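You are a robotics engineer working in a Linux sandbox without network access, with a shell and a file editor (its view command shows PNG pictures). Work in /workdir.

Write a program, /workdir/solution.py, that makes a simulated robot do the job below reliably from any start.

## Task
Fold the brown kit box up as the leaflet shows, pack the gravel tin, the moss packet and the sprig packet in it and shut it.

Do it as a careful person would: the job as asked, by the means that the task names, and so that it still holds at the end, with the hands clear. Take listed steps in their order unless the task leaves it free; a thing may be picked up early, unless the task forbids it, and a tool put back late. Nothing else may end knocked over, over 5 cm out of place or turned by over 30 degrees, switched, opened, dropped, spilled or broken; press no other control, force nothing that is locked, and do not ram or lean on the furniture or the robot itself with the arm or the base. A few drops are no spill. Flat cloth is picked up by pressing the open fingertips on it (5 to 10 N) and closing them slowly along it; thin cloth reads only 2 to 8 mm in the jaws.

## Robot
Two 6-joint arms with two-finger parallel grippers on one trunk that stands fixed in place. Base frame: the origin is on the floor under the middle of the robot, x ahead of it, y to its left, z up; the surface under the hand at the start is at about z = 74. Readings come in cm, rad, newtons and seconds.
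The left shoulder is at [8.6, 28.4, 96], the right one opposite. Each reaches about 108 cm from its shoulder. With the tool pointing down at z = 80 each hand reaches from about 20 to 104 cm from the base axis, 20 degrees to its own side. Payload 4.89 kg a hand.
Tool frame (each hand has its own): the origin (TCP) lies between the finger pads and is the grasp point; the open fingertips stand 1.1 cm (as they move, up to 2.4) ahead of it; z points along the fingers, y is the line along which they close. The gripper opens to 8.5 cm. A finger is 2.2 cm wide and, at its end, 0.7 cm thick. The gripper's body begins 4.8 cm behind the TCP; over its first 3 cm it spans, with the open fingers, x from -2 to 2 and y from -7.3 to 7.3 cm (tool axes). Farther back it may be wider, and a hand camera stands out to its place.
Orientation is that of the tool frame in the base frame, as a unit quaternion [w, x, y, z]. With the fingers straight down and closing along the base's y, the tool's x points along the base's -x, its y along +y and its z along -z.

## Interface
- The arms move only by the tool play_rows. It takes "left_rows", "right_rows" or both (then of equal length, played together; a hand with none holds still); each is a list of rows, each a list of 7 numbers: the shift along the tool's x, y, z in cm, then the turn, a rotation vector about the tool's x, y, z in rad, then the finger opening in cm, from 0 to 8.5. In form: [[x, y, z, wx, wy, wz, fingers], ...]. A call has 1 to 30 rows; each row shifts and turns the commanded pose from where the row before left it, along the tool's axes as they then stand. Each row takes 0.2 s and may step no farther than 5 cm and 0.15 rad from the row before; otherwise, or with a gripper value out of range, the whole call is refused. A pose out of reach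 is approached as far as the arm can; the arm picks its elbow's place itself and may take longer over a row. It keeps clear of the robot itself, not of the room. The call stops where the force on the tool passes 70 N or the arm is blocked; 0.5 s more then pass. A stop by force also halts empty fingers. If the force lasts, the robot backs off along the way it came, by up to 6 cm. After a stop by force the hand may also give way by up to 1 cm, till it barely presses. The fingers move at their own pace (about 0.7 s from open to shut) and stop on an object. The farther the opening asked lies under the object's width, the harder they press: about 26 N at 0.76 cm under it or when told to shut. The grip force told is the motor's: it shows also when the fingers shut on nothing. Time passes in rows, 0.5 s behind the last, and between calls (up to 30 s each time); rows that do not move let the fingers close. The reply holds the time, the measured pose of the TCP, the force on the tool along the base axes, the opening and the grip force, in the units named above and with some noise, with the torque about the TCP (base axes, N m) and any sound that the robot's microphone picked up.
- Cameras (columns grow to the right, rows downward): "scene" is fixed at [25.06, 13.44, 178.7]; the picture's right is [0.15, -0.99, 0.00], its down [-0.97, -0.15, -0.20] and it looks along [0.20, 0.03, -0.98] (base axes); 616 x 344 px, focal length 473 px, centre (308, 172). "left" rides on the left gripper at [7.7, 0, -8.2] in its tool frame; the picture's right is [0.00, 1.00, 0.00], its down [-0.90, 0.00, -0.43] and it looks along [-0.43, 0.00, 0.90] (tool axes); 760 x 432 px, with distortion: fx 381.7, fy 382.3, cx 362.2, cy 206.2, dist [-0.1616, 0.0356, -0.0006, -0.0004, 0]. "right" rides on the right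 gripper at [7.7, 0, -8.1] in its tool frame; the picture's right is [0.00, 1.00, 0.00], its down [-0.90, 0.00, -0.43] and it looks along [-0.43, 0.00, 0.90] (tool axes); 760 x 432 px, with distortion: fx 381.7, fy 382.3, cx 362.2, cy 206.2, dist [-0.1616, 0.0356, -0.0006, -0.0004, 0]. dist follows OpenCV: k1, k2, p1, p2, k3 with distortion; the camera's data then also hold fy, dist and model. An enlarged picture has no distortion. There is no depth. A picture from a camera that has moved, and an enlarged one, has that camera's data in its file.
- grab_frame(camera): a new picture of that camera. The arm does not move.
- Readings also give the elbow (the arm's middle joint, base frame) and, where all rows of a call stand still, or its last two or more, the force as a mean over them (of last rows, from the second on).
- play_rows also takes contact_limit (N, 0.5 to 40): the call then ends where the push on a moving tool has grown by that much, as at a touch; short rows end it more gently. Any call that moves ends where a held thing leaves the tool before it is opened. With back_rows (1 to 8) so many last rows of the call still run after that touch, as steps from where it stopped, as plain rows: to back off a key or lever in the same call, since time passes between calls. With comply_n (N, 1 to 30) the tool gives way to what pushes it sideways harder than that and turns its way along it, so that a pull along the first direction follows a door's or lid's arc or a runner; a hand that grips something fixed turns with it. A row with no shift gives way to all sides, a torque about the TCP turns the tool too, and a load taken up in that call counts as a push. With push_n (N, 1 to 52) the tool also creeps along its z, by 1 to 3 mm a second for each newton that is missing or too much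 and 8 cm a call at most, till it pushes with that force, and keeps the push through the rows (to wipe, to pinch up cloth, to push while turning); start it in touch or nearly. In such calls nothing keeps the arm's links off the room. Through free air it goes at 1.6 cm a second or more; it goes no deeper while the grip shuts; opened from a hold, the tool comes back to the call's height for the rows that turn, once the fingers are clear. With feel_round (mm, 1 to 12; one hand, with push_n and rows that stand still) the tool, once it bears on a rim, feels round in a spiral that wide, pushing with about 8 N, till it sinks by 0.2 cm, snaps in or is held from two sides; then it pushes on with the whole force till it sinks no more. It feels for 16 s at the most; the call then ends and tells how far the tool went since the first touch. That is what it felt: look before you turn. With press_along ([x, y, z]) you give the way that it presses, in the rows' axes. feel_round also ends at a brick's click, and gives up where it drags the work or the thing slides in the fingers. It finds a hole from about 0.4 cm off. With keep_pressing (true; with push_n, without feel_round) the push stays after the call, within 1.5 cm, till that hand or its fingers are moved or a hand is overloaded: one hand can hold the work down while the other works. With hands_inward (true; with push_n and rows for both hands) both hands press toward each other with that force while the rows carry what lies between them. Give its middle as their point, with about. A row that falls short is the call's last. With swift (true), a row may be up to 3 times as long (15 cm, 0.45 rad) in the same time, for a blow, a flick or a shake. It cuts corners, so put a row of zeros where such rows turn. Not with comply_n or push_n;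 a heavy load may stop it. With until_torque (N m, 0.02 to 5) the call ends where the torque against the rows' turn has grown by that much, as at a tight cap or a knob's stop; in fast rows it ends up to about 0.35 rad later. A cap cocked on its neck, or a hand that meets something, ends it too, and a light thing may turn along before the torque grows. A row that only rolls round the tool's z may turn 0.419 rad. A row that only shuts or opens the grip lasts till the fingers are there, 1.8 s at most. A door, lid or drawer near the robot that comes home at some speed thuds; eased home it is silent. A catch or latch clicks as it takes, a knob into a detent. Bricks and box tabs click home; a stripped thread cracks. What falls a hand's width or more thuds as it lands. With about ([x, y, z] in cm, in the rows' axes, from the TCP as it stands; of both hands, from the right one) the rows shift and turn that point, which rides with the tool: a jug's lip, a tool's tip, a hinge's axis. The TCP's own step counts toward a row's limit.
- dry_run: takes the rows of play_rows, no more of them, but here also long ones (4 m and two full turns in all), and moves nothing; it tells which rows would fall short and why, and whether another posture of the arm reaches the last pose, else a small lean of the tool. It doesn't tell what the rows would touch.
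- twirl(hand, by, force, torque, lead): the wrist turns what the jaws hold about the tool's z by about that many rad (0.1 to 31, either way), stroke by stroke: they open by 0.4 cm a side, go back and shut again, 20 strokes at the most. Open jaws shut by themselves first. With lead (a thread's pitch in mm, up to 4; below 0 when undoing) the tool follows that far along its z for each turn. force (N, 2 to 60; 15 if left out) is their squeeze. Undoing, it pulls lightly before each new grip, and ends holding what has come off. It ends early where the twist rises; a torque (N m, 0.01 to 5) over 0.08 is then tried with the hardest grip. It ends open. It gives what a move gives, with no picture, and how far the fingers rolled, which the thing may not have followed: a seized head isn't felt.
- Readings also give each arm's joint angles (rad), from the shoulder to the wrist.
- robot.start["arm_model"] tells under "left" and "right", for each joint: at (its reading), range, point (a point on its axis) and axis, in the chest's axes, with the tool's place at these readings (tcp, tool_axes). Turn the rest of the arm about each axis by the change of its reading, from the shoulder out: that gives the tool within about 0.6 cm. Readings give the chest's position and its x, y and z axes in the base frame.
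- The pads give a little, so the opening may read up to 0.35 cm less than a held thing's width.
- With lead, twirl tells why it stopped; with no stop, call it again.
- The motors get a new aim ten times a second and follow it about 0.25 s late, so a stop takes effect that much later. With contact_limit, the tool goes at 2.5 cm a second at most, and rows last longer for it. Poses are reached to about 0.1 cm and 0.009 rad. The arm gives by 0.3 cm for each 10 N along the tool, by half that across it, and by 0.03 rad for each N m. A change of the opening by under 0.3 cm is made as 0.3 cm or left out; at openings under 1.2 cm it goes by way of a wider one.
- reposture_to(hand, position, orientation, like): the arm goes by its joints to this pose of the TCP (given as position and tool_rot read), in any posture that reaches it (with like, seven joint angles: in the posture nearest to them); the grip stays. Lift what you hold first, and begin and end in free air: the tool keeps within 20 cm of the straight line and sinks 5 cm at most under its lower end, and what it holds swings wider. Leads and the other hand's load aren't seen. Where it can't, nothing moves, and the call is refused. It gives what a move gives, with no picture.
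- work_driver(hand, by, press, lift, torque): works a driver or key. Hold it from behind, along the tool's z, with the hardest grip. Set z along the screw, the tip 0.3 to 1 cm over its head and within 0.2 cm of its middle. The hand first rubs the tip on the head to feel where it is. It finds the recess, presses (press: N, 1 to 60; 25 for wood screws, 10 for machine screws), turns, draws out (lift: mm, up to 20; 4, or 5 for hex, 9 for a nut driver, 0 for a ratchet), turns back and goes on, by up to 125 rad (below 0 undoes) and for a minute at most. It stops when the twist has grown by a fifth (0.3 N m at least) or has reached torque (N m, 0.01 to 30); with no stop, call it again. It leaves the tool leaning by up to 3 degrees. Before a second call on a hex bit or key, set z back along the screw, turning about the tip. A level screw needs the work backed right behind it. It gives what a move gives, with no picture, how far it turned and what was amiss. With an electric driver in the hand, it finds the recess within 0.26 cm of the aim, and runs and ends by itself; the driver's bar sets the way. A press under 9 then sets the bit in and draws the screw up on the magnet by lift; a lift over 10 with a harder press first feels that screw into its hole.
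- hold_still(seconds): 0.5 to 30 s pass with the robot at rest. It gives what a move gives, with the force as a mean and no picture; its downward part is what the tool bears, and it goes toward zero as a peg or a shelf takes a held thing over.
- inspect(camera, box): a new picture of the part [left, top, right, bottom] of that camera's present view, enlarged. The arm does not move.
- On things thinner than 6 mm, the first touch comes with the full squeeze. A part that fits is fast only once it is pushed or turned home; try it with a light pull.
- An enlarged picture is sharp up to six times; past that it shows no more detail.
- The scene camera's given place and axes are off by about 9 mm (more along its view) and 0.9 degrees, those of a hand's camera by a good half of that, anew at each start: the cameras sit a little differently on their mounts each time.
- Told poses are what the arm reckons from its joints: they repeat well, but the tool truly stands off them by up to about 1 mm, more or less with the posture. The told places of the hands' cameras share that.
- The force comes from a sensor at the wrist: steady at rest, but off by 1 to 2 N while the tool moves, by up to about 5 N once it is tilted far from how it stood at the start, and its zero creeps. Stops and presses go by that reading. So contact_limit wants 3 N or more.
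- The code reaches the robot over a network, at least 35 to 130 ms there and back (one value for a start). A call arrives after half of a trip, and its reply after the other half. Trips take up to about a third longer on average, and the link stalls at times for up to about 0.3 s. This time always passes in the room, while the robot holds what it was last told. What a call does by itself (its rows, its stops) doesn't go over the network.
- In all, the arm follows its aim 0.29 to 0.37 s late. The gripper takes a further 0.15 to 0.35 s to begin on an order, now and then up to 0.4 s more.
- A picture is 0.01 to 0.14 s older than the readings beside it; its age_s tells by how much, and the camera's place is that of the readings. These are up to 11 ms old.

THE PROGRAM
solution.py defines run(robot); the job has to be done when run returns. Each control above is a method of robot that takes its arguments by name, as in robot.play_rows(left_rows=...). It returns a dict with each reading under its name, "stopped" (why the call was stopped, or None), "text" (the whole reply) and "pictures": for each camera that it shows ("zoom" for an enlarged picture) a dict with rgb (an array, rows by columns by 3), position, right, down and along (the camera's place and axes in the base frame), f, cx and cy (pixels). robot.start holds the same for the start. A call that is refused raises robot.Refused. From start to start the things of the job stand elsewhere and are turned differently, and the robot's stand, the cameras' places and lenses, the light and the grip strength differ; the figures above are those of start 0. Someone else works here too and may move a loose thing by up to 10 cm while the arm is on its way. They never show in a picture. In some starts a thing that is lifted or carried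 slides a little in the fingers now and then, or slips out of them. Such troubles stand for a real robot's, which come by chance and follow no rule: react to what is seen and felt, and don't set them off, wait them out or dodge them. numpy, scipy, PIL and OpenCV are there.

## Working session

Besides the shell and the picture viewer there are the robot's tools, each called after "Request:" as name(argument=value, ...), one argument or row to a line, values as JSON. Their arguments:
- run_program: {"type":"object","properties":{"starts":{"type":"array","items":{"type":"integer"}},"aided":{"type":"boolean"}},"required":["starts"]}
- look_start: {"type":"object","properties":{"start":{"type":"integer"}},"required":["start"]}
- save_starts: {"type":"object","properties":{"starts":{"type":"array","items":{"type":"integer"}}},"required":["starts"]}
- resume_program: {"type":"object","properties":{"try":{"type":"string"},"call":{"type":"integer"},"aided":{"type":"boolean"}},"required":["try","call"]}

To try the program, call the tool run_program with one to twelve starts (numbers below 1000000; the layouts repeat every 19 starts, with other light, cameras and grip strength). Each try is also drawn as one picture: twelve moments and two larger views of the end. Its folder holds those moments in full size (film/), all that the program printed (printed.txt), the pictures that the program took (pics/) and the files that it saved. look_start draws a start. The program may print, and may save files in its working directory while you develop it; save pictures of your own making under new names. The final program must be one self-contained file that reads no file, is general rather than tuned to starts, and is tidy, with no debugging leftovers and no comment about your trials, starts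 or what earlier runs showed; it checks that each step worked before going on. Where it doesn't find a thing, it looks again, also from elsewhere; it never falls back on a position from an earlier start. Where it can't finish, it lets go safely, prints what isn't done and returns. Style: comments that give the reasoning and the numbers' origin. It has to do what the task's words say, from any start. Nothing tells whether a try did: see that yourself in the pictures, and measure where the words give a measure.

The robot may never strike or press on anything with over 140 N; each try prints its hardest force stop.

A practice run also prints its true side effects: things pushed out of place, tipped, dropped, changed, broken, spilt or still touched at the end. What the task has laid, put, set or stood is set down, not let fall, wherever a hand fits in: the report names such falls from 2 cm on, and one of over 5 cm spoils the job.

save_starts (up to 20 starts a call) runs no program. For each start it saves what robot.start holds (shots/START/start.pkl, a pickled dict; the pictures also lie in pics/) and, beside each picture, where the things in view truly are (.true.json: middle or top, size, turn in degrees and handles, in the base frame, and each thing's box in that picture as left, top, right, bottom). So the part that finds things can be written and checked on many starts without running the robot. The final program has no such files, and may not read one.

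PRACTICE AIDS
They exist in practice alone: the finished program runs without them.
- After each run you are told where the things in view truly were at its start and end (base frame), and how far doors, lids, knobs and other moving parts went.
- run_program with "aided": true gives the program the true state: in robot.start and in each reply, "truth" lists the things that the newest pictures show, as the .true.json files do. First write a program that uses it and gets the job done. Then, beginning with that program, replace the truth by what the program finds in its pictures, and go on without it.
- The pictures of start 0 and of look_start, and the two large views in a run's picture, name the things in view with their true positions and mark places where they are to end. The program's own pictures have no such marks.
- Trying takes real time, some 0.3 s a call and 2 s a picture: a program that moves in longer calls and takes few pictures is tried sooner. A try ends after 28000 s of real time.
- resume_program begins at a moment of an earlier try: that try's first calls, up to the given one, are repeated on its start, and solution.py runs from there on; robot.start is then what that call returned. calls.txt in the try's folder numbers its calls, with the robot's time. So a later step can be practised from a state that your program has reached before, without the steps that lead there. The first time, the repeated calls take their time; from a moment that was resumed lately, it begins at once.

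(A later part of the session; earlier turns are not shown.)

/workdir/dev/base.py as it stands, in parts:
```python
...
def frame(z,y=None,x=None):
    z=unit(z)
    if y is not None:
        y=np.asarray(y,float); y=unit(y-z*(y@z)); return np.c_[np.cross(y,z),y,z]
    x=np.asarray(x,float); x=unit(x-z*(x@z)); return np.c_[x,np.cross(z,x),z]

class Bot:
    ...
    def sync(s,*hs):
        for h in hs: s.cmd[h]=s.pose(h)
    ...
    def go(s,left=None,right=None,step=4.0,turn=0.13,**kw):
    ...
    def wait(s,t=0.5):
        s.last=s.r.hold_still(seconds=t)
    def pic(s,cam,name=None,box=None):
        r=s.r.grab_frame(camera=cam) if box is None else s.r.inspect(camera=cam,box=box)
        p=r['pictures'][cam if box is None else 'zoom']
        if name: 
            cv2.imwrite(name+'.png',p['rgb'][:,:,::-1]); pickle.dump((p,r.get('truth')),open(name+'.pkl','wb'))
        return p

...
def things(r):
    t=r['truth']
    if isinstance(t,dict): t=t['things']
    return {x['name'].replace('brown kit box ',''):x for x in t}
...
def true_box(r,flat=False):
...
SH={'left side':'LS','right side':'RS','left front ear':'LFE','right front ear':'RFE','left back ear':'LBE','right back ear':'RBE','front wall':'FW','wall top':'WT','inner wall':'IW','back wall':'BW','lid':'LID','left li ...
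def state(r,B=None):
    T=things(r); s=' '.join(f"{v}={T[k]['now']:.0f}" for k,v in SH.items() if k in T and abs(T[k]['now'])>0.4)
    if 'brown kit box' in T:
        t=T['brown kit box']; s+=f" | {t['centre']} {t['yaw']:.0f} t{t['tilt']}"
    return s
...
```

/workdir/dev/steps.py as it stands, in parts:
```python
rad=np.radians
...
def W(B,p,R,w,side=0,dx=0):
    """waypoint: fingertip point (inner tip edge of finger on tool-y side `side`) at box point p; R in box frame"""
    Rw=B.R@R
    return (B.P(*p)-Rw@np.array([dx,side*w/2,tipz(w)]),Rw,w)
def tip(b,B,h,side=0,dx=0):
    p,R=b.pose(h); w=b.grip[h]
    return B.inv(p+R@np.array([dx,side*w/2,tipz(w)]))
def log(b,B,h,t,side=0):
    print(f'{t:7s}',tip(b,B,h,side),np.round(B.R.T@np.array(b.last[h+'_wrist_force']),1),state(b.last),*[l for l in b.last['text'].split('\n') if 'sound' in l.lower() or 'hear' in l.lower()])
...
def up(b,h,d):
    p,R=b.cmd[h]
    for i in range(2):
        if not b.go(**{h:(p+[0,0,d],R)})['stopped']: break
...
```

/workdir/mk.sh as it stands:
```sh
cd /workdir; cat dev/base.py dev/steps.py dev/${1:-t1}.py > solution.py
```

Request:
resume_program(
  try="032_start0",
  call=129,
  aided=true,
)

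```text
start 0: the program ran to its end; ended at 320 s after 39 calls; force stops 0; side effects: refill is still touched; picture: runs/035_start0/film.png
truly, at the start (base frame, cm): brown kit box middle [42.5, 22.5, 74.1], turned -8.0 degrees; gravel tin middle [48.6, -15.0, 75.0], turned -128.0 degrees; brown kit box inside top [42.5, 22.7, 74.3], turned -8.0 degrees; moss packet middle [36.6, -18.9, 75.0], turned 28.0 degrees; sprig packet middle [67.0, -2.5, 75.0], turned -123.0 degrees; leaflet middle [77.9, 28.3, 87.3], turned -91.0 degrees; brown kit box right lid wing middle [56.8, 45.1, 74.1], turned to 0.0 degrees (shut 90.0, open 0.0); brown kit box right back ear middle [56.0, 32.9, 74.1], turned to 0.0 degrees (shut 90.0, open 0.0); brown kit box lid middle [46.0, 46.4, 74.1], turned to 0.0 degrees (shut 90.0, open 0.0); brown kit box back wall middle [44.3, 34.7, 74.1], turned to -0.0 degrees (shut 90.0, open 0.0); brown kit box right side middle [54.2, 20.8, 74.1], turned to 0.0 degrees (shut 90.0, open 0.0); brown kit box lid flap middle [47.7, 57.6, 74.1], turned to 0.0 degrees (shut 90.0, open 0.0); brown kit box right front ear middle [52.4, 8.6, 74.1], turned to -0.0 degrees (shut 90.0, open 0.0); brown kit box left lid wing middle [35.4, 48.3, 74.1], turned to 0.0 degrees (shut 90.0, open 0.0); brown kit box left back ear middle [32.6, 36.4, 74.1], turned to 0.0 degrees (shut 90.0, open 0.0); brown kit box inner wall middle [39.8, 4.4, 74.1], turned to -0.0 degrees (shut 90.0, open 0.0)
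truly, at the end (base frame, cm): brown kit box middle [42.2, 22.9, 74.1], turned -9.0 degrees; gravel tin middle [48.6, -15.0, 75.0], turned -128.0 degrees; brown kit box inside top [42.3, 23.1, 74.3], turned -9.0 degrees; moss packet middle [36.6, -18.9, 75.0], turned 28.0 degrees; sprig packet middle [67.0, -2.5, 75.0], turned -123.0 degrees; brown kit box back wall middle [44.1, 35.1, 74.2], turned to 0.4 degrees (shut 90.0, open 0.0); brown kit box right back ear middle [49.9, 31.5, 76.8], turned to 83.4 degrees (shut 90.0, open 0.0); brown kit box left back ear middle [37.5, 33.5, 76.8], turned to 82.8 degrees (shut 90.0, open 0.0); brown kit box right side middle [51.3, 21.5, 76.8], turned to 89.9 degrees (shut 90.0, open 0.0); brown kit box left side middle [33.2, 24.3, 76.8], turned to 89.6 degrees (shut 90.0, open 0.0); brown kit box inner wall middle [40.9, 14.1, 76.8], turned to 85.5 degrees (shut 90.0, open 0.0); brown kit box front wall middle [40.8, 13.4, 76.8], turned to 89.5 degrees (shut 90.0, open 0.0); brown kit box wall top middle [40.8, 13.7, 79.4], turned to 93.7 degrees (shut 90.0, open 0.0); brown kit box right front ear middle [47.0, 12.8, 76.8], turned to 89.6 degrees (shut 90.0, open 0.0); brown kit box lid middle [45.9, 46.8, 74.2], turned to -0.4 degrees (shut 90.0, open 0.0); brown kit box right lid wing middle [56.6, 45.5, 74.2], turned to 0.9 degrees (shut 90.0, open 0.0)
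truly, parts that move: brown kit box right lid wing turns from 90 (shut) to 0 (open) degrees: 0 at the start, 0 to 4 on the way, 0.9 at the end; brown kit box right back ear turns from 90 (shut) to 0 (open) degrees: 0 at the start, 0 to 143.2 on the way, 83.4 at the end; brown kit box lid turns from 90 (shut) to 0 (open) degrees: 0 at the start, -0.4 to 7.7 on the way, -0.4 at the end; brown kit box back wall turns from 90 (shut) to 0 (open) degrees: -0 at the start, -0 to 12.4 on the way, 0.4 at the end; brown kit box right side turns from 90 (shut) to 0 (open) degrees: 0 at the start, 0 to 90 on the way, 89.9 at the end; brown kit box lid flap turns from 90 (shut) to 0 (open) degrees: 0 at the start, 0 to 0 on the way, 0 at the end; brown kit box right front ear turns from 90 (shut) to 0 (open) degrees: -0 at the start, -0 to 89.6 on the way, 89.6 at the end; brown kit box left lid wing turns from 90 (shut) to 0 (open) degrees: 0 at the start, 0 to 0 on the way, 0 at the end
ear90   [ 4.85 10.63  3.06] [0.6 1.4 0.6] LS=90 RS=90 LFE=90 RFE=90 RBE=89 FW=90 WT=94 IW=85 | [42.2, 22.8, 74.1] -9 t0
ear     [5.44 7.   3.04] [-0.1  1.1  0.6] LS=90 RS=90 LFE=90 RFE=90 RBE=143 FW=90 WT=94 IW=85 | [42.2, 22.8, 74.1] -9 t0
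free    [ 6.45 12.41  9.94] [0.2 0.1 0.3] LS=90 RS=90 LFE=90 RFE=90 RBE=83 FW=90 WT=94 IW=85 | [42.2, 22.8, 74.1] -9 t0
ear90   [-5.34 10.65  3.05] [-0.2  1.3  0. ] LS=90 RS=90 LFE=90 RFE=90 LBE=89 RBE=83 FW=90 WT=94 IW=85 | [42.2, 22.8, 74.1] -9 t0
ear     [-5.81  7.04  3.  ] [0.6 0.9 0.4] LS=90 RS=90 LFE=90 RFE=90 LBE=142 RBE=83 FW=90 WT=94 IW=85 | [42.2, 22.8, 74.1] -9 t0
free    [-6.95 12.45 10.06] [-0.4 -0.3 -0.1] LS=90 RS=90 LFE=90 RFE=90 LBE=83 RBE=83 FW=90 WT=94 IW=85 | [42.2, 22.8, 74.1] -9 t0
STOPPED stopped in row 1 (right hand): the held thing left the tool; the commanded pose is now the measured one
pre12.90 [13.12 22.66  0.03] [4.6 0.4 3.1] LS=90 RS=90 RFE=90 LBE=83 RBE=83 FW=90 WT=94 IW=85 | [42.2, 22.9, 74.1] -9 t0
l10     [13.02 22.48  2.24] [ 5.   2.  -0.3] LS=90 RS=90 RFE=90 LBE=83 RBE=83 FW=90 WT=94 IW=85 BW=6 LID=3 RW=3 | [42.2, 22.9, 74.1] -9 t0
l20     [12.97 21.85  4.47] [ 4.1  1.5 -1.2] LS=90 RS=90 RFE=90 LBE=83 RBE=83 FW=90 WT=94 IW=85 BW=12 LID=8 RW=4 | [42.2, 22.9, 74.1] -9 t0
l30     [12.89 20.88  6.48] [ 0.3  0.1 -0.6] LS=90 RS=90 RFE=90 LBE=83 RBE=83 FW=90 WT=94 IW=86 RW=1 | [42.2, 22.9, 74.1] -9 t0
l40     [12.86 19.57  8.36] [0.1 0.7 0. ] LS=90 RS=90 RFE=90 LBE=83 RBE=83 FW=90 WT=94 IW=86 RW=1 | [42.2, 22.9, 74.1] -9 t0
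l50     [12.85 17.97  9.99] [ 0.2  0.1 -0.1] LS=90 RS=90 LFE=90 RFE=90 LBE=83 RBE=83 FW=90 WT=94 IW=86 RW=1 | [42.2, 22.9, 74.1] -9 t0
l60     [12.88 16.1  11.26] [ 0.2  0.1 -0.2] LS=90 RS=90 LFE=90 RFE=90 LBE=83 RBE=83 FW=90 WT=94 IW=86 RW=1 | [42.2, 22.9, 74.1] -9 t0
out     [14.74 16.04 17.32] [ 0.3  0.1 -0.3] LS=90 RS=90 LFE=90 RFE=90 LBE=83 RBE=83 FW=90 WT=94 IW=86 | [42.2, 22.9, 74.1] -9 t0
end     [10.65 16.06 18.38] [ 0.5  0.2 -0.2] LS=90 RS=90 LFE=90 RFE=90 LBE=83 RBE=83 FW=90 WT=94 IW=86 | [42.2, 22.9, 74.1] -9 t0
```

```bash
cd /workdir && cat runs/035_start0/calls.txt | tail -24 | head -8; cat >> dev/steps.py <<'E'
def liftside2(b,B,h,sx,X,hy,r,top,pre,cam):
    R0=frame([0,0,-1],x=[0,cam,0]); o=np.array([sx,0,0.]); side=int(np.sign(R0[:,1]@o))
    def w(x,a,z=0):
        R=Rot.from_rotvec(np.array([0,sx,0])*rad(5+min(a,40)/4)).as_matrix()@R0
        a=rad(a)
        return W(B,(sx*x,hy+r*np.cos(a),z+abs(r)*np.sin(a)),R,8.5,side)
    b.go(**{h:[w(X+0.7,0,9),w(X+0.7,0,0.6)]})
    b.go(**{h:w(X+0.7,0,-0.3)},step=0.1,contact_limit=3)
    z=max(tip(b,B,h,side)[2],-0.08)
    F0=np.array(b.last[h+'_wrist_force'])
    push=lambda:(B.R.T@(np.array(b.last[h+'_wrist_force'])-F0))@o
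    x=X-0.5
    b.go(**{h:[w(X+0.6,0,z-0.15),w(x,0,z-0.15)]},step=0.2)
    for i in range(4):
        log(b,B,h,f'pre{x:.2f}',side)
        if abs(push()-pre)<1.5: break
        x-=np.clip((pre-push())/20,-0.4,0.4); b.go(**{h:w(x,0,z-0.15)},step=0.15)
    b.go(**{h:[w(x,a,z) for a in np.linspace(0,top,21)[1:]]},step=1); log(b,B,h,f'top',side)
    b.wait(5); log(b,B,h,f'top',side)
    b.go(**{h:[w(X+1.5,top,z),w(X+1.5,top,z+6)]},step=1.5); log(b,B,h,'out',side)
E
cat > dev/t2.py <<'E'
def run(robot):
    b=Bot(robot); b.pic('scene'); b.wait(); B=true_box(b.last)
    R=frame([0,0,-1],x=[-1,0,0])
    b.go(left=[W(B,(9,22,14),R,8.5)])
    liftside2(b,B,'left',1,13.3,9.65,13,50,9,-1)
    b.pic('scene','s1'); b.wait(3); log(b,B,'left','end')
E
sh mk.sh t2
```

```text
145 275.5 s play_rows
146 277.8 s play_rows
147 283.3 s hold_still
148 286.0 s play_rows
149 287.7 s play_rows
150 288.6 s play_rows
151 289.4 s play_rows
152 290.7 s play_rows
```

Request:
resume_program(
  try="035_start0",
  call=168,
  aided=true,
)

```text
start 0: the program ran to its end; ended at 349 s after 11 calls; force stops 0; side effects: refill is still touched; picture: runs/036_start0/film.png
truly, at the start (base frame, cm): brown kit box middle [42.5, 22.5, 74.1], turned -8.0 degrees; gravel tin middle [48.6, -15.0, 75.0], turned -128.0 degrees; brown kit box inside top [42.5, 22.7, 74.3], turned -8.0 degrees; moss packet middle [36.6, -18.9, 75.0], turned 28.0 degrees; sprig packet middle [67.0, -2.5, 75.0], turned -123.0 degrees; leaflet middle [77.9, 28.3, 87.3], turned -91.0 degrees; brown kit box right lid wing middle [56.8, 45.1, 74.1], turned to 0.0 degrees (shut 90.0, open 0.0); brown kit box right back ear middle [56.0, 32.9, 74.1], turned to 0.0 degrees (shut 90.0, open 0.0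); brown kit box lid middle [46.0, 46.4, 74.1], turned to 0.0 degrees (shut 90.0, open 0.0); brown kit box back wall middle [44.3, 34.7, 74.1], turned to -0.0 degrees (shut 90.0, open 0.0); brown kit box right side middle [54.2, 20.8, 74.1], turned to 0.0 degrees (shut 90.0, open 0.0); brown kit box lid flap middle [47.7, 57.6, 74.1], turned to 0.0 degrees (shut 90.0, open 0.0); brown kit box right front ear middle [52.4, 8.6, 74.1], turned to -0.0 degrees (shut 90.0, open 0.0); brown kit box left lid wing middle [35.4, 48.3, 74.1], turned to 0.0 degrees (shut 90.0, open 0.0); brown kit box left back ear middle [32.6, 36.4, 74.1], turned to 0.0 degrees (shut 90.0, open 0.0); brown kit box inner wall middle [39.8, 4.4, 74.1], turned to -0.0 degrees (shut 90.0, open 0.0)
truly, at the end (base frame, cm): brown kit box middle [42.3, 23.0, 74.1], turned -9.0 degrees; gravel tin middle [48.6, -15.0, 75.0], turned -128.0 degrees; brown kit box inside top [42.3, 23.2, 74.3], turned -9.0 degrees; moss packet middle [36.6, -18.9, 75.0], turned 28.0 degrees; sprig packet middle [67.0, -2.5, 75.0], turned -123.0 degrees; brown kit box back wall middle [44.1, 35.2, 74.4], turned to 4.8 degrees (shut 90.0, open 0.0); brown kit box right back ear middle [49.9, 31.6, 76.8], turned to 83.4 degrees (shut 90.0, open 0.0); brown kit box left back ear middle [37.5, 33.5, 76.8], turned to 82.9 degrees (shut 90.0, open 0.0); brown kit box right side middle [51.3, 21.6, 76.8], turned to 89.5 degrees (shut 90.0, open 0.0); brown kit box left side middle [33.2, 24.4, 76.8], turned to 89.5 degrees (shut 90.0, open 0.0); brown kit box inner wall middle [40.9, 14.1, 76.8], turned to 86.1 degrees (shut 90.0, open 0.0); brown kit box front wall middle [40.8, 13.4, 76.8], turned to 89.5 degrees (shut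 90.0, open 0.0); brown kit box wall top middle [40.9, 13.8, 79.4], turned to 93.1 degrees (shut 90.0, open 0.0); brown kit box right front ear middle [47.0, 12.8, 76.8], turned to 89.6 degrees (shut 90.0, open 0.0); brown kit box right lid wing middle [56.6, 45.6, 75.1], turned to 0.1 degrees (shut 90.0, open 0.0); brown kit box lid middle [45.9, 46.8, 75.1], turned to -1.5 degrees (shut 90.0, open 0.0)
truly, parts that move: brown kit box right lid wing turns from 90 (shut) to 0 (open) degrees: 0 at the start, 0 to 4 on the way, 0.1 at the end; brown kit box right back ear turns from 90 (shut) to 0 (open) degrees: 0 at the start, 0 to 143.2 on the way, 83.4 at the end; brown kit box lid turns from 90 (shut) to 0 (open) degrees: 0 at the start, -1.5 to 7.7 on the way, -1.5 at the end; brown kit box back wall turns from 90 (shut) to 0 (open) degrees: -0 at the start, -0 to 12.4 on the way, 4.8 at the end; brown kit box right side turns from 90 (shut) to 0 (open) degrees: 0 at the start, 0 to 90 on the way, 89.5 at the end; brown kit box lid flap turns from 90 (shut) to 0 (open) degrees: 0 at the start, 0 to 0 on the way, 0 at the end; brown kit box right front ear turns from 90 (shut) to 0 (open) degrees: -0 at the start, -0 to 89.6 on the way, 89.6 at the end; brown kit box left lid wing turns from 90 (shut) to 0 (open) degrees: 0 at the start, 0 to 0 on the way, 0 at the end
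pre12.80 [13.14 22.71  0.03] [9.9 1.4 1.6] LS=90 RS=90 RFE=90 LBE=83 RBE=83 FW=90 WT=94 IW=86 RW=1 | [42.2, 23.0, 74.1] -9 t0
top     [12.74 18.    9.98] [ 0.1 -0.2  0. ] LS=90 RS=90 LFE=90 RFE=90 LBE=83 RBE=84 FW=90 WT=93 IW=86 BW=5 | [42.2, 23.0, 74.1] -8 t0
top     [12.77 18.02  9.99] [ 0.   0.  -0.3] LS=90 RS=90 LFE=90 RFE=90 LBE=83 RBE=83 FW=90 WT=93 IW=86 BW=5 | [42.2, 23.0, 74.1] -9 t0
out     [14.81 18.02 15.98] [ 0.3 -0.5  0. ] LS=90 RS=90 LFE=90 RFE=90 LBE=83 RBE=83 FW=90 WT=93 IW=86 BW=5 | [42.3, 23.0, 74.1] -9 t0
end     [10.69 18.01 17.05] [ 0.3 -0.4  0.1] LS=90 RS=90 LFE=90 RFE=90 LBE=83 RBE=83 FW=90 WT=93 IW=86 BW=5 | [42.3, 23.0, 74.1] -9 t0
```

```bash
cd /workdir && python3 - <<'E'
s=open('dev/steps.py').read()
s=s.replace("""    b.go(**{h:[w(x,a,z) for a in np.linspace(0,top,21)[1:]]},step=1); log(b,B,h,f'top',side)
""","""    for a in np.arange(4,top+1,4):
        b.go(**{h:[w(x,a-2,z),w(x,a,z)]},step=1); log(b,B,h,f'a{a}',side); print(np.degrees(true_box(b.last).a).round(2),np.round(b.last['right_wrist_force'],1))
        if a in(4,12,20): b.pic(h,f's{a:02d}')
""")
open('dev/steps.py','w').write(s)
s=open('dev/base.py').read()
s=s.replace("if k in T and abs(T[k]['now'])>0.4)","if k in T and abs(T[k]['now'])>0.4 and v not in HIDE)").replace("def state(r","HIDE=set()\ndef state(r")
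open('dev/base.py','w').write(s)
E
cat > dev/t2.py <<'E'
def run(robot):
    HIDE.update('LS RS LFE RFE LBE RBE FW WT IW'.split())
    b=Bot(robot); b.pic('scene'); b.wait(); B=true_box(b.last)
    R=frame([0,0,-1],x=[-1,0,0])
    b.go(left=[W(B,(9,22,14),R,8.5)])
    liftside2(b,B,'left',1,13.3,9.65,13,36,9,-1)
E
sh mk.sh t2
```

```text
(no output)
```

Request:
resume_program(
  try="035_start0",
  call=168,
  aided=true,
)

```text
start 0: the program ran to its end; ended at 350 s after 20 calls; force stops 0; side effects: refill is still touched; picture: runs/037_start0/film.png
truly, at the start (base frame, cm): brown kit box middle [42.5, 22.5, 74.1], turned -8.0 degrees; gravel tin middle [48.6, -15.0, 75.0], turned -128.0 degrees; brown kit box inside top [42.5, 22.7, 74.3], turned -8.0 degrees; moss packet middle [36.6, -18.9, 75.0], turned 28.0 degrees; sprig packet middle [67.0, -2.5, 75.0], turned -123.0 degrees; leaflet middle [77.9, 28.3, 87.3], turned -91.0 degrees; brown kit box right lid wing middle [56.8, 45.1, 74.1], turned to 0.0 degrees (shut 90.0, open 0.0); brown kit box right back ear middle [56.0, 32.9, 74.1], turned to 0.0 degrees (shut 90.0, open 0.0); brown kit box lid middle [46.0, 46.4, 74.1], turned to 0.0 degrees (shut 90.0, open 0.0); brown kit box back wall middle [44.3, 34.7, 74.1], turned to -0.0 degrees (shut 90.0, open 0.0); brown kit box right side middle [54.2, 20.8, 74.1], turned to 0.0 degrees (shut 90.0, open 0.0); brown kit box lid flap middle [47.7, 57.6, 74.1], turned to 0.0 degrees (shut 90.0, open 0.0); brown kit box right front ear middle [52.4, 8.6, 74.1], turned to -0.0 degrees (shut 90.0, open 0.0); brown kit box left lid wing middle [35.4, 48.3, 74.1], turned to 0.0 degrees (shut 90.0, open 0.0); brown kit box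 left back ear middle [32.6, 36.4, 74.1], turned to 0.0 degrees (shut 90.0, open 0.0); brown kit box inner wall middle [39.8, 4.4, 74.1], turned to -0.0 degrees (shut 90.0, open 0.0)
truly, at the end (base frame, cm): brown kit box middle [42.2, 23.0, 74.1], turned -8.0 degrees; gravel tin middle [48.6, -15.0, 75.0], turned -128.0 degrees; brown kit box inside top [42.3, 23.2, 74.3], turned -8.0 degrees; moss packet middle [36.6, -18.9, 75.0], turned 28.0 degrees; sprig packet middle [67.0, -2.5, 75.0], turned -123.0 degrees; brown kit box back wall middle [44.0, 35.2, 74.2], turned to 0.9 degrees (shut 90.0, open 0.0); brown kit box right back ear middle [49.8, 31.7, 76.8], turned to 83.4 degrees (shut 90.0, open 0.0); brown kit box left back ear middle [37.5, 33.5, 76.8], turned to 82.8 degrees (shut 90.0, open 0.0); brown kit box right side middle [51.3, 21.7, 76.8], turned to 89.8 degrees (shut 90.0, open 0.0); brown kit box left side middle [33.2, 24.4, 76.8], turned to 89.6 degrees (shut 90.0, open 0.0); brown kit box wall top middle [40.9, 13.8, 79.4], turned to 93.7 degrees (shut 90.0, open 0.0); brown kit box right lid wing middle [56.5, 45.7, 74.2], turned to 0.7 degrees (shut 90.0, open 0.0); brown kit box lid middle [45.8, 46.9, 74.2], turned to -1.1 degrees (shut 90.0, open 0.0); brown kit box left lid wing middle [35.1, 48.8, 74.2], turned to 0.1 degrees (shut 90.0, open 0.0); brown kit box lid flap middle [47.4, 58.1, 74.2], turned to 0.0 degrees (shut 90.0, open 0.0); leaflet middle [77.9, 28.3, 87.3], turned -91.0 degrees
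truly, parts that move: brown kit box right lid wing turns from 90 (shut) to 0 (open) degrees: 0 at the start, 0 to 5.2 on the way, 0.7 at the end; brown kit box right back ear turns from 90 (shut) to 0 (open) degrees: 0 at the start, 0 to 83.4 on the way, 83.4 at the end; brown kit box lid turns from 90 (shut) to 0 (open) degrees: 0 at the start, -1.1 to 8.9 on the way, -1.1 at the end; brown kit box back wall turns from 90 (shut) to 0 (open) degrees: -0 at the start, -0 to 15.4 on the way, 0.9 at the end; brown kit box right side turns from 90 (shut) to 0 (open) degrees: 0 at the start, 0 to 89.9 on the way, 89.8 at the end; brown kit box lid flap turns from 90 (shut) to 0 (open) degrees: 0 at the start, 0 to 0.1 on the way, 0 at the end; brown kit box right front ear turns from 90 (shut) to 0 (open) degrees: -0 at the start, -0 to -0 on the way, -0 at the end; brown kit box left lid wing turns from 90 (shut) to 0 (open) degrees: 0 at the start, 0 to 0.1 on the way, 0.1 at the end
pre12.80 [13.14 22.71  0.03] [9.9 1.4 1.6] RW=1 | [42.2, 23.0, 74.1] -9 t0
a4      [13.08 22.7   1.02] [ 9.   2.4 -1. ] BW=4 LID=-1 RW=4 | [42.2, 23.0, 74.1] -9 t0
-8.56 [-4.4 -3.8 39.2]
a8      [13.02 22.62  1.89] [ 7.4  1.3 -0.5] BW=6 LID=2 RW=4 | [42.2, 23.0, 74.1] -9 t0
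-8.56 [-4.7 -2.9 39.2]
a12     [12.96 22.46  2.79] [ 4.1  3.1 -0.3] BW=8 LID=4 RW=4 | [42.2, 23.0, 74.1] -8 t0
-8.41 [-5.  -3.2 39.4]
a16     [12.94 22.25  3.66] [ 6.2  2.4 -0.3] BW=10 LID=7 RW=4 | [42.2, 23.0, 74.1] -8 t0
-8.24 [-5.2 -3.  39.3]
a20     [12.92 21.96  4.45] [ 5.4  1.9 -0.7] BW=12 LID=8 RW=5 | [42.2, 23.0, 74.1] -8 t0
-8.24 [-5.7 -2.8 39.3]
a24     [12.89 21.6   5.3 ] [ 4.9  0.9 -1.1] BW=15 LID=9 RW=5 | [42.2, 23.0, 74.1] -8 t0
-8.24 [-5.  -2.6 39. ]
a28     [12.75 21.11  6.04] [0.6 0.2 0.4] BW=1 LID=-1 RW=1 | [42.2, 23.0, 74.1] -8 t0
-8.24 [-4.6 -2.2 39.1]
a32     [12.77 20.64  6.9 ] [-0.   0.3 -0.1] BW=1 LID=-1 RW=1 | [42.2, 23.0, 74.1] -8 t0
-8.26 [-5.5 -2.5 39.3]
a36     [12.82 20.21  7.71] [ 0.1 -0.2  0.3] BW=1 LID=-1 RW=1 | [42.2, 23.0, 74.1] -8 t0
-8.26 [-4.7 -2.4 39.4]
top     [12.78 20.19  7.67] [ 0.2 -0.2  0.5] BW=1 LID=-1 RW=1 | [42.2, 23.0, 74.1] -8 t0
out     [14.74 20.17 13.7 ] [0.  0.5 0.4] BW=1 LID=-1 RW=1 | [42.2, 23.0, 74.1] -8 t0
```

```bash
cd /workdir && cat >> dev/steps.py <<'E'
def liftside3(b,B,h,sx,X,hy,r,top,pre,cam,lean=(5,15),n=16):
    R0=frame([0,0,-1],x=[0,cam,0]); o=np.array([sx,0,0.]); side=int(np.sign(R0[:,1]@o))
    def w(x,a,z=0):
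        R=Rot.from_rotvec(np.array([0,sx,0])*rad(np.interp(a,(0,top),lean))).as_matrix()@R0
        a=rad(a)
        return W(B,(sx*x,hy+r*np.cos(a),z+abs(r)*np.sin(a)),R,8.5,side)
    b.go(**{h:[w(X+0.7,0,9),w(X+0.7,0,0.6)]})
    b.go(**{h:w(X+0.7,0,-0.3)},step=0.1,contact_limit=3)
    z=max(tip(b,B,h,side)[2],-0.08)
    x=X-0.3
    b.go(**{h:[w(X+0.6,0,z-0.15),w(x,0,z-0.15)]},step=0.2); log(b,B,h,'pre',side)
    b.go(**{h:[w(x,0,z-0.15)]*3+[w(x,a,z) for a in np.linspace(0,top,n)[1:]]},step=2,push_n=pre,press_along=[float(v) for v in b.cmd[h][1].T@B.R@-o]); log(b,B,h,f'top',side)
    print([l for l in b.last['text'].split('\n') if not l.startswith(('left','right','chest','time'))])
    b.wait(5); log(b,B,h,f'top',side); b.sync(h)
    b.go(**{h:[w(X+1.5,top,z),w(X+1.5,top,z+6)]},step=1.5); log(b,B,h,'out',side)
E
cat > dev/t2.py <<'E'
def run(robot):
    HIDE.update('LS RS LFE RFE LBE RBE FW WT IW'.split())
    b=Bot(robot); b.pic('scene'); b.wait(); B=true_box(b.last)
    R=frame([0,0,-1],x=[-1,0,0])
    b.go(left=[W(B,(9,22,14),R,8.5)])
    liftside3(b,B,'left',1,13.3,9.65,12.3,48,7,-1)
E
sh mk.sh t2
```

```text
(no output)
```

Request:
resume_program(
  try="035_start0",
  call=168,
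  aided=true,
)

```text
start 0: the program ran to its end; ended at 344 s after 9 calls; force stops 0; side effects: refill is still touched; picture: runs/038_start0/film.png
truly, at the start (base frame, cm): brown kit box middle [42.5, 22.5, 74.1], turned -8.0 degrees; gravel tin middle [48.6, -15.0, 75.0], turned -128.0 degrees; brown kit box inside top [42.5, 22.7, 74.3], turned -8.0 degrees; moss packet middle [36.6, -18.9, 75.0], turned 28.0 degrees; sprig packet middle [67.0, -2.5, 75.0], turned -123.0 degrees; leaflet middle [77.9, 28.3, 87.3], turned -91.0 degrees; brown kit box right lid wing middle [56.8, 45.1, 74.1], turned to 0.0 degrees (shut 90.0, open 0.0); brown kit box right back ear middle [56.0, 32.9, 74.1], turned to 0.0 degrees (shut 90.0, open 0.0); brown kit box lid middle [46.0, 46.4, 74.1], turned to 0.0 degrees (shut 90.0, open 0.0); brown kit box back wall middle [44.3, 34.7, 74.1], turned to -0.0 degrees (shut 90.0, open 0.0); brown kit box right side middle [54.2, 20.8, 74.1], turned to 0.0 degrees (shut 90.0, open 0.0); brown kit box lid flap middle [47.7, 57.6, 74.1], turned to 0.0 degrees (shut 90.0, open 0.0); brown kit box right front ear middle [52.4, 8.6, 74.1], turned to -0.0 degrees (shut 90.0, open 0.0); brown kit box left lid wing middle [35.4, 48.3, 74.1], turned to 0.0 degrees (shut 90.0, open 0.0); brown kit box left back ear middle [32.6, 36.4, 74.1], turned to 0.0 degrees (shut 90.0, open 0.0); brown kit box inner wall middle [39.8, 4.4, 74.1], turned to -0.0 degrees (shut 90.0, open 0.0)
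truly, at the end (base frame, cm): brown kit box middle [42.3, 23.0, 74.1], turned -9.0 degrees; gravel tin middle [48.6, -15.0, 75.0], turned -128.0 degrees; brown kit box inside top [42.3, 23.2, 74.3], turned -9.0 degrees; moss packet middle [36.6, -18.9, 75.0], turned 28.0 degrees; sprig packet middle [67.0, -2.5, 75.0], turned -123.0 degrees; brown kit box back wall middle [44.1, 35.2, 74.2], turned to 1.6 degrees (shut 90.0, open 0.0); brown kit box right back ear middle [49.9, 31.6, 76.8], turned to 83.4 degrees (shut 90.0, open 0.0); brown kit box left back ear middle [37.5, 33.5, 76.8], turned to 82.8 degrees (shut 90.0, open 0.0); brown kit box right side middle [51.3, 21.6, 76.8], turned to 89.8 degrees (shut 90.0, open 0.0); brown kit box left side middle [33.2, 24.4, 76.8], turned to 89.6 degrees (shut 90.0, open 0.0); brown kit box inner wall middle [40.9, 14.1, 76.8], turned to 85.5 degrees (shut 90.0, open 0.0); brown kit box front wall middle [40.8, 13.4, 76.8], turned to 89.5 degrees (shut 90.0, open 0.0); brown kit box wall top middle [40.8, 13.7, 79.4], turned to 93.7 degrees (shut 90.0, open 0.0); brown kit box right lid wing middle [56.6, 45.6, 74.4], turned to 0.6 degrees (shut 90.0, open 0.0); brown kit box lid middle [45.9, 46.8, 74.3], turned to -1.2 degrees (shut 90.0, open 0.0); brown kit box left lid wing middle [35.3, 48.8, 74.4], turned to 0.1 degrees (shut 90.0, open 0.0)
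truly, parts that move: brown kit box right lid wing turns from 90 (shut) to 0 (open) degrees: 0 at the start, 0 to 0.9 on the way, 0.6 at the end; brown kit box right back ear turns from 90 (shut) to 0 (open) degrees: 0 at the start, 0 to 83.4 on the way, 83.4 at the end; brown kit box lid turns from 90 (shut) to 0 (open) degrees: 0 at the start, -1.2 to 0 on the way, -1.2 at the end; brown kit box back wall turns from 90 (shut) to 0 (open) degrees: -0 at the start, -0 to 1.6 on the way, 1.6 at the end; brown kit box right side turns from 90 (shut) to 0 (open) degrees: 0 at the start, 0 to 89.9 on the way, 89.8 at the end; brown kit box lid flap turns from 90 (shut) to 0 (open) degrees: 0 at the start, 0 to 0.1 on the way, -0 at the end; brown kit box right front ear turns from 90 (shut) to 0 (open) degrees: -0 at the start, -0 to -0 on the way, -0 at the end; brown kit box left lid wing turns from 90 (shut) to 0 (open) degrees: 0 at the start, 0 to 0.1 on the way, 0.1 at the end
pre     [13.19 21.98  0.02] [ 2.9 -0.5  3.3] RW=1 | [42.3, 23.0, 74.1] -9 t0
top     [12.63 17.89  9.22] [ 0.3  0.3 -0.3] BW=2 LID=-1 RW=1 | [42.2, 23.0, 74.1] -9 t0
[]
top     [12.63 17.92  9.21] [0.1 0.2 0.2] BW=2 LID=-1 RW=1 | [42.2, 23.0, 74.1] -9 t0
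out     [14.71 17.8  15.18] [ 0.   0.  -0.2] BW=2 LID=-1 RW=1 | [42.3, 23.0, 74.1] -9 t0
```

```bash
cd /workdir && cat >> dev/steps.py <<'E'
def liftside4(b,B,h,sx,X,hy,r,top,pre,cam,lean=(5,8),n=16,dbg=True):
    R0=frame([0,0,-1],x=[0,cam,0]); o=np.array([sx,0,0.]); side=int(np.sign(R0[:,1]@o))
    def w(x,a,z=0):
        R=Rot.from_euler('x',rad(a)*np.sign(r)).as_matrix()@Rot.from_rotvec(np.array([0,sx,0])*rad(np.interp(a,(0,top),lean))).as_matrix()@R0
        a=rad(a)
        return W(B,(sx*x,hy+r*np.cos(a),z+abs(r)*np.sin(a)),R,8.5,side)
    b.go(**{h:[w(X+0.7,0,9),w(X+0.7,0,0.6)]})
    b.go(**{h:w(X+0.7,0,-0.3)},step=0.1,contact_limit=3)
    z=max(tip(b,B,h,side)[2],-0.08)
    x=X-0.5
    b.go(**{h:[w(X+0.6,0,z-0.15),w(x,0,z-0.15)]},step=0.2); log(b,B,h,'pre',side)
    for a in np.arange(8,top+1,8):
        b.go(**{h:[w(x-0.1,a-k,z) for k in(6,4,2,0)]},step=1); log(b,B,h,f'a{a}',side)
    b.wait(5); log(b,B,h,f'top',side)
    b.go(**{h:[w(X+1.5,top,z),w(X+1.5,top,z+6)]},step=1.5); log(b,B,h,'out',side)
E
cat > dev/t2.py <<'E'
def run(robot):
    HIDE.update('LS RS LFE RFE LBE RBE FW WT IW'.split())
    b=Bot(robot); b.pic('scene'); b.wait(); B=true_box(b.last)
    liftside4(b,B,'left',1,13.3,9.65,12.3,48,7,1)
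E
sh mk.sh t2
```

```text
(no output)
```

Request:
resume_program(
  try="035_start0",
  call=168,
  aided=true,
)

```text
start 0: the program ran to its end; ended at 344 s after 13 calls; force stops 0; side effects: refill is still touched; picture: runs/039_start0/film.png
truly, at the start (base frame, cm): brown kit box middle [42.5, 22.5, 74.1], turned -8.0 degrees; gravel tin middle [48.6, -15.0, 75.0], turned -128.0 degrees; brown kit box inside top [42.5, 22.7, 74.3], turned -8.0 degrees; moss packet middle [36.6, -18.9, 75.0], turned 28.0 degrees; sprig packet middle [67.0, -2.5, 75.0], turned -123.0 degrees; leaflet middle [77.9, 28.3, 87.3], turned -91.0 degrees; brown kit box right lid wing middle [56.8, 45.1, 74.1], turned to 0.0 degrees (shut 90.0, open 0.0); brown kit box right back ear middle [56.0, 32.9, 74.1], turned to 0.0 degrees (shut 90.0, open 0.0); brown kit box lid middle [46.0, 46.4, 74.1], turned to 0.0 degrees (shut 90.0, open 0.0); brown kit box back wall middle [44.3, 34.7, 74.1], turned to -0.0 degrees (shut 90.0, open 0.0); brown kit box right side middle [54.2, 20.8, 74.1], turned to 0.0 degrees (shut 90.0, open 0.0); brown kit box lid flap middle [47.7, 57.6, 74.1], turned to 0.0 degrees (shut 90.0, open 0.0); brown kit box right front ear middle [52.4, 8.6, 74.1], turned to -0.0 degrees (shut 90.0, open 0.0); brown kit box left lid wing middle [35.4, 48.3, 74.1], turned to 0.0 degrees (shut 90.0, open 0.0); brown kit box left back ear middle [32.6, 36.4, 74.1], turned to 0.0 degrees (shut 90.0, open 0.0); brown kit box inner wall middle [39.8, 4.4, 74.1], turned to -0.0 degrees (shut 90.0, open 0.0)
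truly, at the end (base frame, cm): brown kit box middle [42.2, 23.0, 74.1], turned -8.0 degrees; gravel tin middle [48.6, -15.0, 75.0], turned -128.0 degrees; brown kit box inside top [42.3, 23.2, 74.3], turned -8.0 degrees; moss packet middle [36.6, -18.9, 75.0], turned 28.0 degrees; sprig packet middle [67.0, -2.5, 75.0], turned -123.0 degrees; brown kit box back wall middle [44.0, 35.2, 74.2], turned to 2.1 degrees (shut 90.0, open 0.0); brown kit box right back ear middle [49.8, 31.7, 76.8], turned to 83.4 degrees (shut 90.0, open 0.0); brown kit box left back ear middle [37.4, 33.5, 76.8], turned to 82.9 degrees (shut 90.0, open 0.0); brown kit box right side middle [51.3, 21.7, 76.8], turned to 89.6 degrees (shut 90.0, open 0.0); brown kit box left side middle [33.2, 24.4, 76.8], turned to 89.6 degrees (shut 90.0, open 0.0); brown kit box inner wall middle [40.9, 14.1, 76.8], turned to 85.5 degrees (shut 90.0, open 0.0); brown kit box front wall middle [40.8, 13.4, 76.8], turned to 89.5 degrees (shut 90.0, open 0.0); brown kit box wall top middle [40.9, 13.8, 79.4], turned to 93.7 degrees (shut 90.0, open 0.0); brown kit box right lid wing middle [56.5, 45.7, 74.4], turned to 0.2 degrees (shut 90.0, open 0.0); brown kit box lid middle [45.7, 46.9, 74.4], turned to -1.6 degrees (shut 90.0, open 0.0); brown kit box left lid wing middle [35.1, 48.8, 74.4], turned to 0.0 degrees (shut 90.0, open 0.0)
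truly, parts that move: brown kit box right lid wing turns from 90 (shut) to 0 (open) degrees: 0 at the start, 0 to 7.4 on the way, 0.2 at the end; brown kit box right back ear turns from 90 (shut) to 0 (open) degrees: 0 at the start, 0 to 83.5 on the way, 83.4 at the end; brown kit box lid turns from 90 (shut) to 0 (open) degrees: 0 at the start, -1.6 to 10.3 on the way, -1.6 at the end; brown kit box back wall turns from 90 (shut) to 0 (open) degrees: -0 at the start, -0 to 23.8 on the way, 2.1 at the end; brown kit box right side turns from 90 (shut) to 0 (open) degrees: 0 at the start, 0 to 89.9 on the way, 89.6 at the end; brown kit box lid flap turns from 90 (shut) to 0 (open) degrees: 0 at the start, 0 to 0.1 on the way, 0 at the end; brown kit box right front ear turns from 90 (shut) to 0 (open) degrees: -0 at the start, -0 to -0 on the way, -0 at the end; brown kit box left lid wing turns from 90 (shut) to 0 (open) degrees: 0 at the start, 0 to 0 on the way, 0 at the end
pre     [13.15 21.98  0.01] [7.5 0.2 2.2] RW=1 | [42.2, 22.9, 74.1] -9 t0
a8      [12.99 21.98  1.82] [ 9.6  1.9 -0.6] BW=6 LID=2 RW=4 | [42.2, 23.0, 74.1] -9 t0
a16     [12.94 21.62  3.44] [ 8.   3.1 -0.7] BW=11 LID=6 RW=6 | [42.2, 23.0, 74.1] -8 t0
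a24     [12.9  21.01  5.11] [5.7 1.3 0.1] BW=17 LID=9 RW=7 | [42.2, 23.0, 74.1] -8 t0
a32     [12.87 20.2   6.56] [ 6.5  1.3 -0.5] BW=24 LID=10 RW=7 | [42.2, 23.0, 74.1] -8 t0
a40     [12.76 19.16  7.98] [ 0.3 -0.3  0.3] BW=2 LID=-2 | [42.2, 23.0, 74.1] -8 t0
a48     [12.72 17.99  9.18] [ 0.5 -0.9  0.4] BW=2 LID=-2 | [42.2, 23.0, 74.1] -8 t0
top     [12.73 17.99  9.19] [ 0.6 -0.4  0.5] BW=2 LID=-2 | [42.2, 23.0, 74.1] -8 t0
out     [14.8  17.99 15.17] [ 0.  -0.7  0.4] BW=2 LID=-2 | [42.2, 23.0, 74.1] -8 t0
```

```bash
cd /workdir
cat >> dev/steps.py <<'E'
def rotx(a): return Rot.from_euler('x',rad(a)).as_matrix()
def ytl(lean,cam=-1):
    t=rad(lean); return frame([0,np.sin(t),-np.cos(t)],x=[cam,0,0])
E
cat > dev/t2.py <<'E'
def run(robot):
    HIDE.update('LFE RFE LBE RBE WT'.split())
    b=Bot(robot); b.pic('scene'); b.wait(); B=true_box(b.last)
    up(b,'right',10); b.sync('right')
    t=rad(25); R=frame([0,np.sin(t),-np.cos(t)],x=[0,-1,0]); p=np.array([-9.15,3,2.2])
    b.go(right=[W(B,p+(0,-3,8),R,3)]); b.sync('right')
    b.go(right=[W(B,p,R,3),W(B,p,R,0),W(B,p,R,0),W(B,p,R,0),W(B,p,R,0)]); b.wait(); log(b,B,'right','pinch'); print(b.last['right_grip_width'])
    L=ytl(-35)
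    b.go(left=[W(B,(0,36,14),L,0),W(B,(0,41,8),L,0),W(B,(0,41,1),L,0)])
    piv=np.array([0,-9.8,0])
    tl=lambda a:W(B,piv+rotx(a)@(p-piv),rotx(a)@R,0)
    for a in (5,10,14):
        b.go(right=[tl(a-2),tl(a)],step=0.5); b.pic('scene',f's{a:02d}'); b.wait(); log(b,B,'right',f't{a}'); print(things(b.last)['lid flap']['centre'])
    b.go(left=W(B,(0,35.3,1.5),L,0),step=1); log(b,B,'left','under')
    def arc(a,r=26):
        n=np.array([0,np.sin(rad(a)),-np.cos(rad(a))])
        return W(B,np.array([0,9.65+r*np.cos(rad(a)),0.15+r*np.sin(rad(a))])+0.8*n,L,0)
    b.go(left=[arc(8),arc(12)],right=[tl(7),tl(0)],step=1); log(b,B,'left','down'); log(b,B,'right','')
    for a in range(20,101,10):
        b.go(left=[arc(a-5),arc(a)],step=1.5); log(b,B,'left',f'a{a}'); print(b.last['right_wrist_force'])
    b.wait(5)
    b.go(left=[arc(a) for a in range(95,24,-5)],step=2.5); log(b,B,'left',f'back')
    b.go(left=W(B,(0,42,12),L,0)); b.pic('scene','s20'); b.wait(); log(b,B,'left',f'free')
E
sh mk.sh t2
```

```text
(no output)
```

Request:
resume_program(
  try="035_start0",
  call=168,
  aided=true,
)

```text
start 0: the program ran to its end; ended at 368 s after 32 calls; force stops 0; side effects: refill left side is still touched; picture: runs/040_start0/film.png
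truly, at the start (base frame, cm): brown kit box middle [42.5, 22.5, 74.1], turned -8.0 degrees; gravel tin middle [48.6, -15.0, 75.0], turned -128.0 degrees; brown kit box inside top [42.5, 22.7, 74.3], turned -8.0 degrees; moss packet middle [36.6, -18.9, 75.0], turned 28.0 degrees; sprig packet middle [67.0, -2.5, 75.0], turned -123.0 degrees; leaflet middle [77.9, 28.3, 87.3], turned -91.0 degrees; brown kit box right lid wing middle [56.8, 45.1, 74.1], turned to 0.0 degrees (shut 90.0, open 0.0); brown kit box right back ear middle [56.0, 32.9, 74.1], turned to 0.0 degrees (shut 90.0, open 0.0); brown kit box lid middle [46.0, 46.4, 74.1], turned to 0.0 degrees (shut 90.0, open 0.0); brown kit box back wall middle [44.3, 34.7, 74.1], turned to -0.0 degrees (shut 90.0, open 0.0); brown kit box right side middle [54.2, 20.8, 74.1], turned to 0.0 degrees (shut 90.0, open 0.0); brown kit box lid flap middle [47.7, 57.6, 74.1], turned to 0.0 degrees (shut 90.0, open 0.0); brown kit box right front ear middle [52.4, 8.6, 74.1], turned to -0.0 degrees (shut 90.0, open 0.0); brown kit box left lid wing middle [35.4, 48.3, 74.1], turned to 0.0 degrees (shut 90.0, open 0.0); brown kit box left back ear middle [32.6, 36.4, 74.1], turned to 0.0 degrees (shut 90.0, open 0.0); brown kit box inner wall middle [39.8, 4.4, 74.1], turned to -0.0 degrees (shut 90.0, open 0.0)
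truly, at the end (base frame, cm): brown kit box middle [42.3, 22.8, 74.2], turned -9.0 degrees; gravel tin middle [48.6, -15.0, 75.0], turned -128.0 degrees; brown kit box inside top [42.3, 23.0, 74.4], turned -9.0 degrees; moss packet middle [36.6, -18.9, 75.0], turned 28.0 degrees; sprig packet middle [67.0, -2.5, 75.0], turned -123.0 degrees; brown kit box left side middle [33.3, 24.3, 77.0], turned to 89.6 degrees (shut 90.0, open 0.0); brown kit box left back ear middle [37.7, 33.4, 76.9], turned to 83.8 degrees (shut 90.0, open 0.0); brown kit box back wall middle [44.2, 34.8, 75.4], turned to 26.4 degrees (shut 90.0, open 0.0); brown kit box inner wall middle [40.9, 14.0, 76.9], turned to 85.6 degrees (shut 90.0, open 0.0); brown kit box lid flap middle [47.0, 51.7, 90.7], turned to 1.4 degrees (shut 90.0, open 0.0); brown kit box wall top middle [40.9, 13.6, 79.6], turned to 93.6 degrees (shut 90.0, open 0.0); brown kit box front wall middle [40.8, 13.3, 77.0], turned to 89.5 degrees (shut 90.0, open 0.0); brown kit box right back ear middle [50.0, 31.4, 76.8], turned to 83.8 degrees (shut 90.0, open 0.0); brown kit box right side middle [51.4, 21.4, 76.9], turned to 89.6 degrees (shut 90.0, open 0.0); brown kit box left lid wing middle [35.0, 45.6, 83.1], turned to -0.0 degrees (shut 90.0, open 0.0); brown kit box lid middle [45.6, 43.7, 82.8], turned to 17.4 degrees (shut 90.0, open 0.0)
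truly, parts that move: brown kit box right lid wing turns from 90 (shut) to 0 (open) degrees: 0 at the start, 0 to 0.9 on the way, 0.9 at the end; brown kit box right back ear turns from 90 (shut) to 0 (open) degrees: 0 at the start, 0 to 88.1 on the way, 83.8 at the end; brown kit box lid turns from 90 (shut) to 0 (open) degrees: 0 at the start, -1.5 to 39.9 on the way, 17.4 at the end; brown kit box back wall turns from 90 (shut) to 0 (open) degrees: -0 at the start, -2.9 to 66.5 on the way, 26.4 at the end; brown kit box right side turns from 90 (shut) to 0 (open) degrees: 0 at the start, 0 to 89.9 on the way, 89.6 at the end; brown kit box lid flap turns from 90 (shut) to 0 (open) degrees: 0 at the start, 0 to 3.4 on the way, 1.4 at the end; brown kit box right front ear turns from 90 (shut) to 0 (open) degrees: -0 at the start, -0 to -0 on the way, -0 at the end; brown kit box left lid wing turns from 90 (shut) to 0 (open) degrees: 0 at the start, 0 to 0 on the way, -0 at the end
pinch   [-9.16  2.96  2.13] [ 0.2 -0.4  0.5] LS=90 RS=90 FW=90 IW=86 RW=1 | [42.3, 22.9, 74.2] -9 t0
0.32
t5      [-9.2   2.71  3.29] [ 0.4 -0.8 -0.8] LS=90 RS=90 FW=90 IW=86 BW=-3 LID=-1 | [42.2, 22.8, 75.0] -9 t5
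[47.8, 57.8, 76.4]
t10     [-9.18  2.34  4.39] [ 1.1 -1.  -0.9] LS=90 RS=90 FW=90 IW=86 BW=-3 LID=-1 | [42.2, 22.7, 75.9] -9 t10
[47.7, 57.4, 80.2]
t14     [-9.16  2.01  5.23] [ 0.7 -0.9 -1.1] LS=90 RS=90 FW=90 IW=86 BW=-3 LID=-2 RW=1 | [42.2, 22.5, 76.5] -9 t14
[47.7, 56.9, 83.2]
under   [ 0.05 35.87  1.75] [ 2.1 15.2  1.2] LS=90 RS=90 FW=90 IW=86 LID=-1 RW=1 | [41.9, 21.9, 76.3] -9 t12
down    [-0.06 35.36  4.77] [-0.5  2.4 -1.8] LS=90 RS=90 FW=90 IW=86 BW=13 LID=12 RW=1 FL=2 | [42.2, 22.8, 74.2] -9 t0
        [-9.17  2.99  2.22] [ 0.6 -1.3 -0.4] LS=90 RS=90 FW=90 IW=86 BW=13 LID=12 RW=1 FL=2 | [42.2, 22.8, 74.2] -9 t0
a20     [-0.02 34.43  8.32] [-0.7  1.5 -1.7] LS=90 RS=90 FW=90 IW=86 BW=14 LID=13 RW=1 FL=3 | [42.3, 22.8, 74.2] -9 t0
[0.6, -1.2, 0.2]
a30     [-0.01 32.58 12.45] [-0.3  1.1 -1.8] LS=90 RS=90 FW=90 IW=86 BW=21 LID=15 RW=1 FL=3 | [42.3, 22.8, 74.2] -9 t0
[0.2, -1.2, -0.1]
a40     [ 0.04 30.07 16.24] [-0.3  1.3 -1.4] LS=90 RS=90 FW=90 IW=86 BW=25 LID=21 RW=1 FL=3 | [42.3, 22.8, 74.2] -9 t0
[0.3, -1.2, 0.1]
a50     [-0.01 26.98 19.56] [-0.3  1.5 -2.3] LS=90 RS=90 FW=90 IW=86 BW=28 LID=29 RW=1 FL=3 | [42.3, 22.9, 74.2] -9 t0
[0.3, -1.2, 0.7]
a60     [ 0.02 23.4  22.27] [-0.4  1.6 -1.7] LS=90 RS=90 FW=90 IW=86 BW=30 LID=37 RW=1 FL=3 | [42.3, 22.8, 74.2] -9 t0
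[0.6, -1.4, 0.2]
a70     [ 0.09 19.33 24.34] [-0.2  2.3 -1.2] LS=90 RS=90 FW=90 IW=86 BW=39 LID=38 RW=1 FL=2 | [42.3, 22.8, 74.2] -9 t0
[0.3, -1.4, -0.2]
a80     [ 0.05 15.01 25.64] [-0.9  1.7 -1.1] LS=90 RS=90 FW=90 IW=86 BW=48 LID=39 RW=1 FL=2 | [42.3, 22.8, 74.2] -9 t0
[0.7, -1.5, -0.1]
a90     [ 0.04 10.5  26.16] [-0.6  1.7 -1.4] LS=90 RS=90 FW=90 IW=86 BW=57 LID=39 RW=1 FL=2 | [42.3, 22.8, 74.2] -9 t0
[0.3, -1.4, -0.1]
a100    [ 0.12  5.95 25.91] [-1.   2.1 -0.6] LS=90 RS=90 FW=90 IW=86 BW=66 LID=40 RW=1 FL=2 | [42.3, 22.8, 74.2] -9 t0
[0.7, -1.3, -0.1]
back    [-0.03 33.67 10.49] [-0.1  0.9 -1. ] LS=90 RS=90 FW=90 IW=86 BW=26 LID=17 RW=1 FL=1 | [42.3, 22.8, 74.2] -9 t0
free    [-0.02 42.02 12.09] [-0.3  1.  -1. ] LS=90 RS=90 FW=90 IW=86 BW=26 LID=17 FL=1 | [42.3, 22.8, 74.2] -9 t0
```

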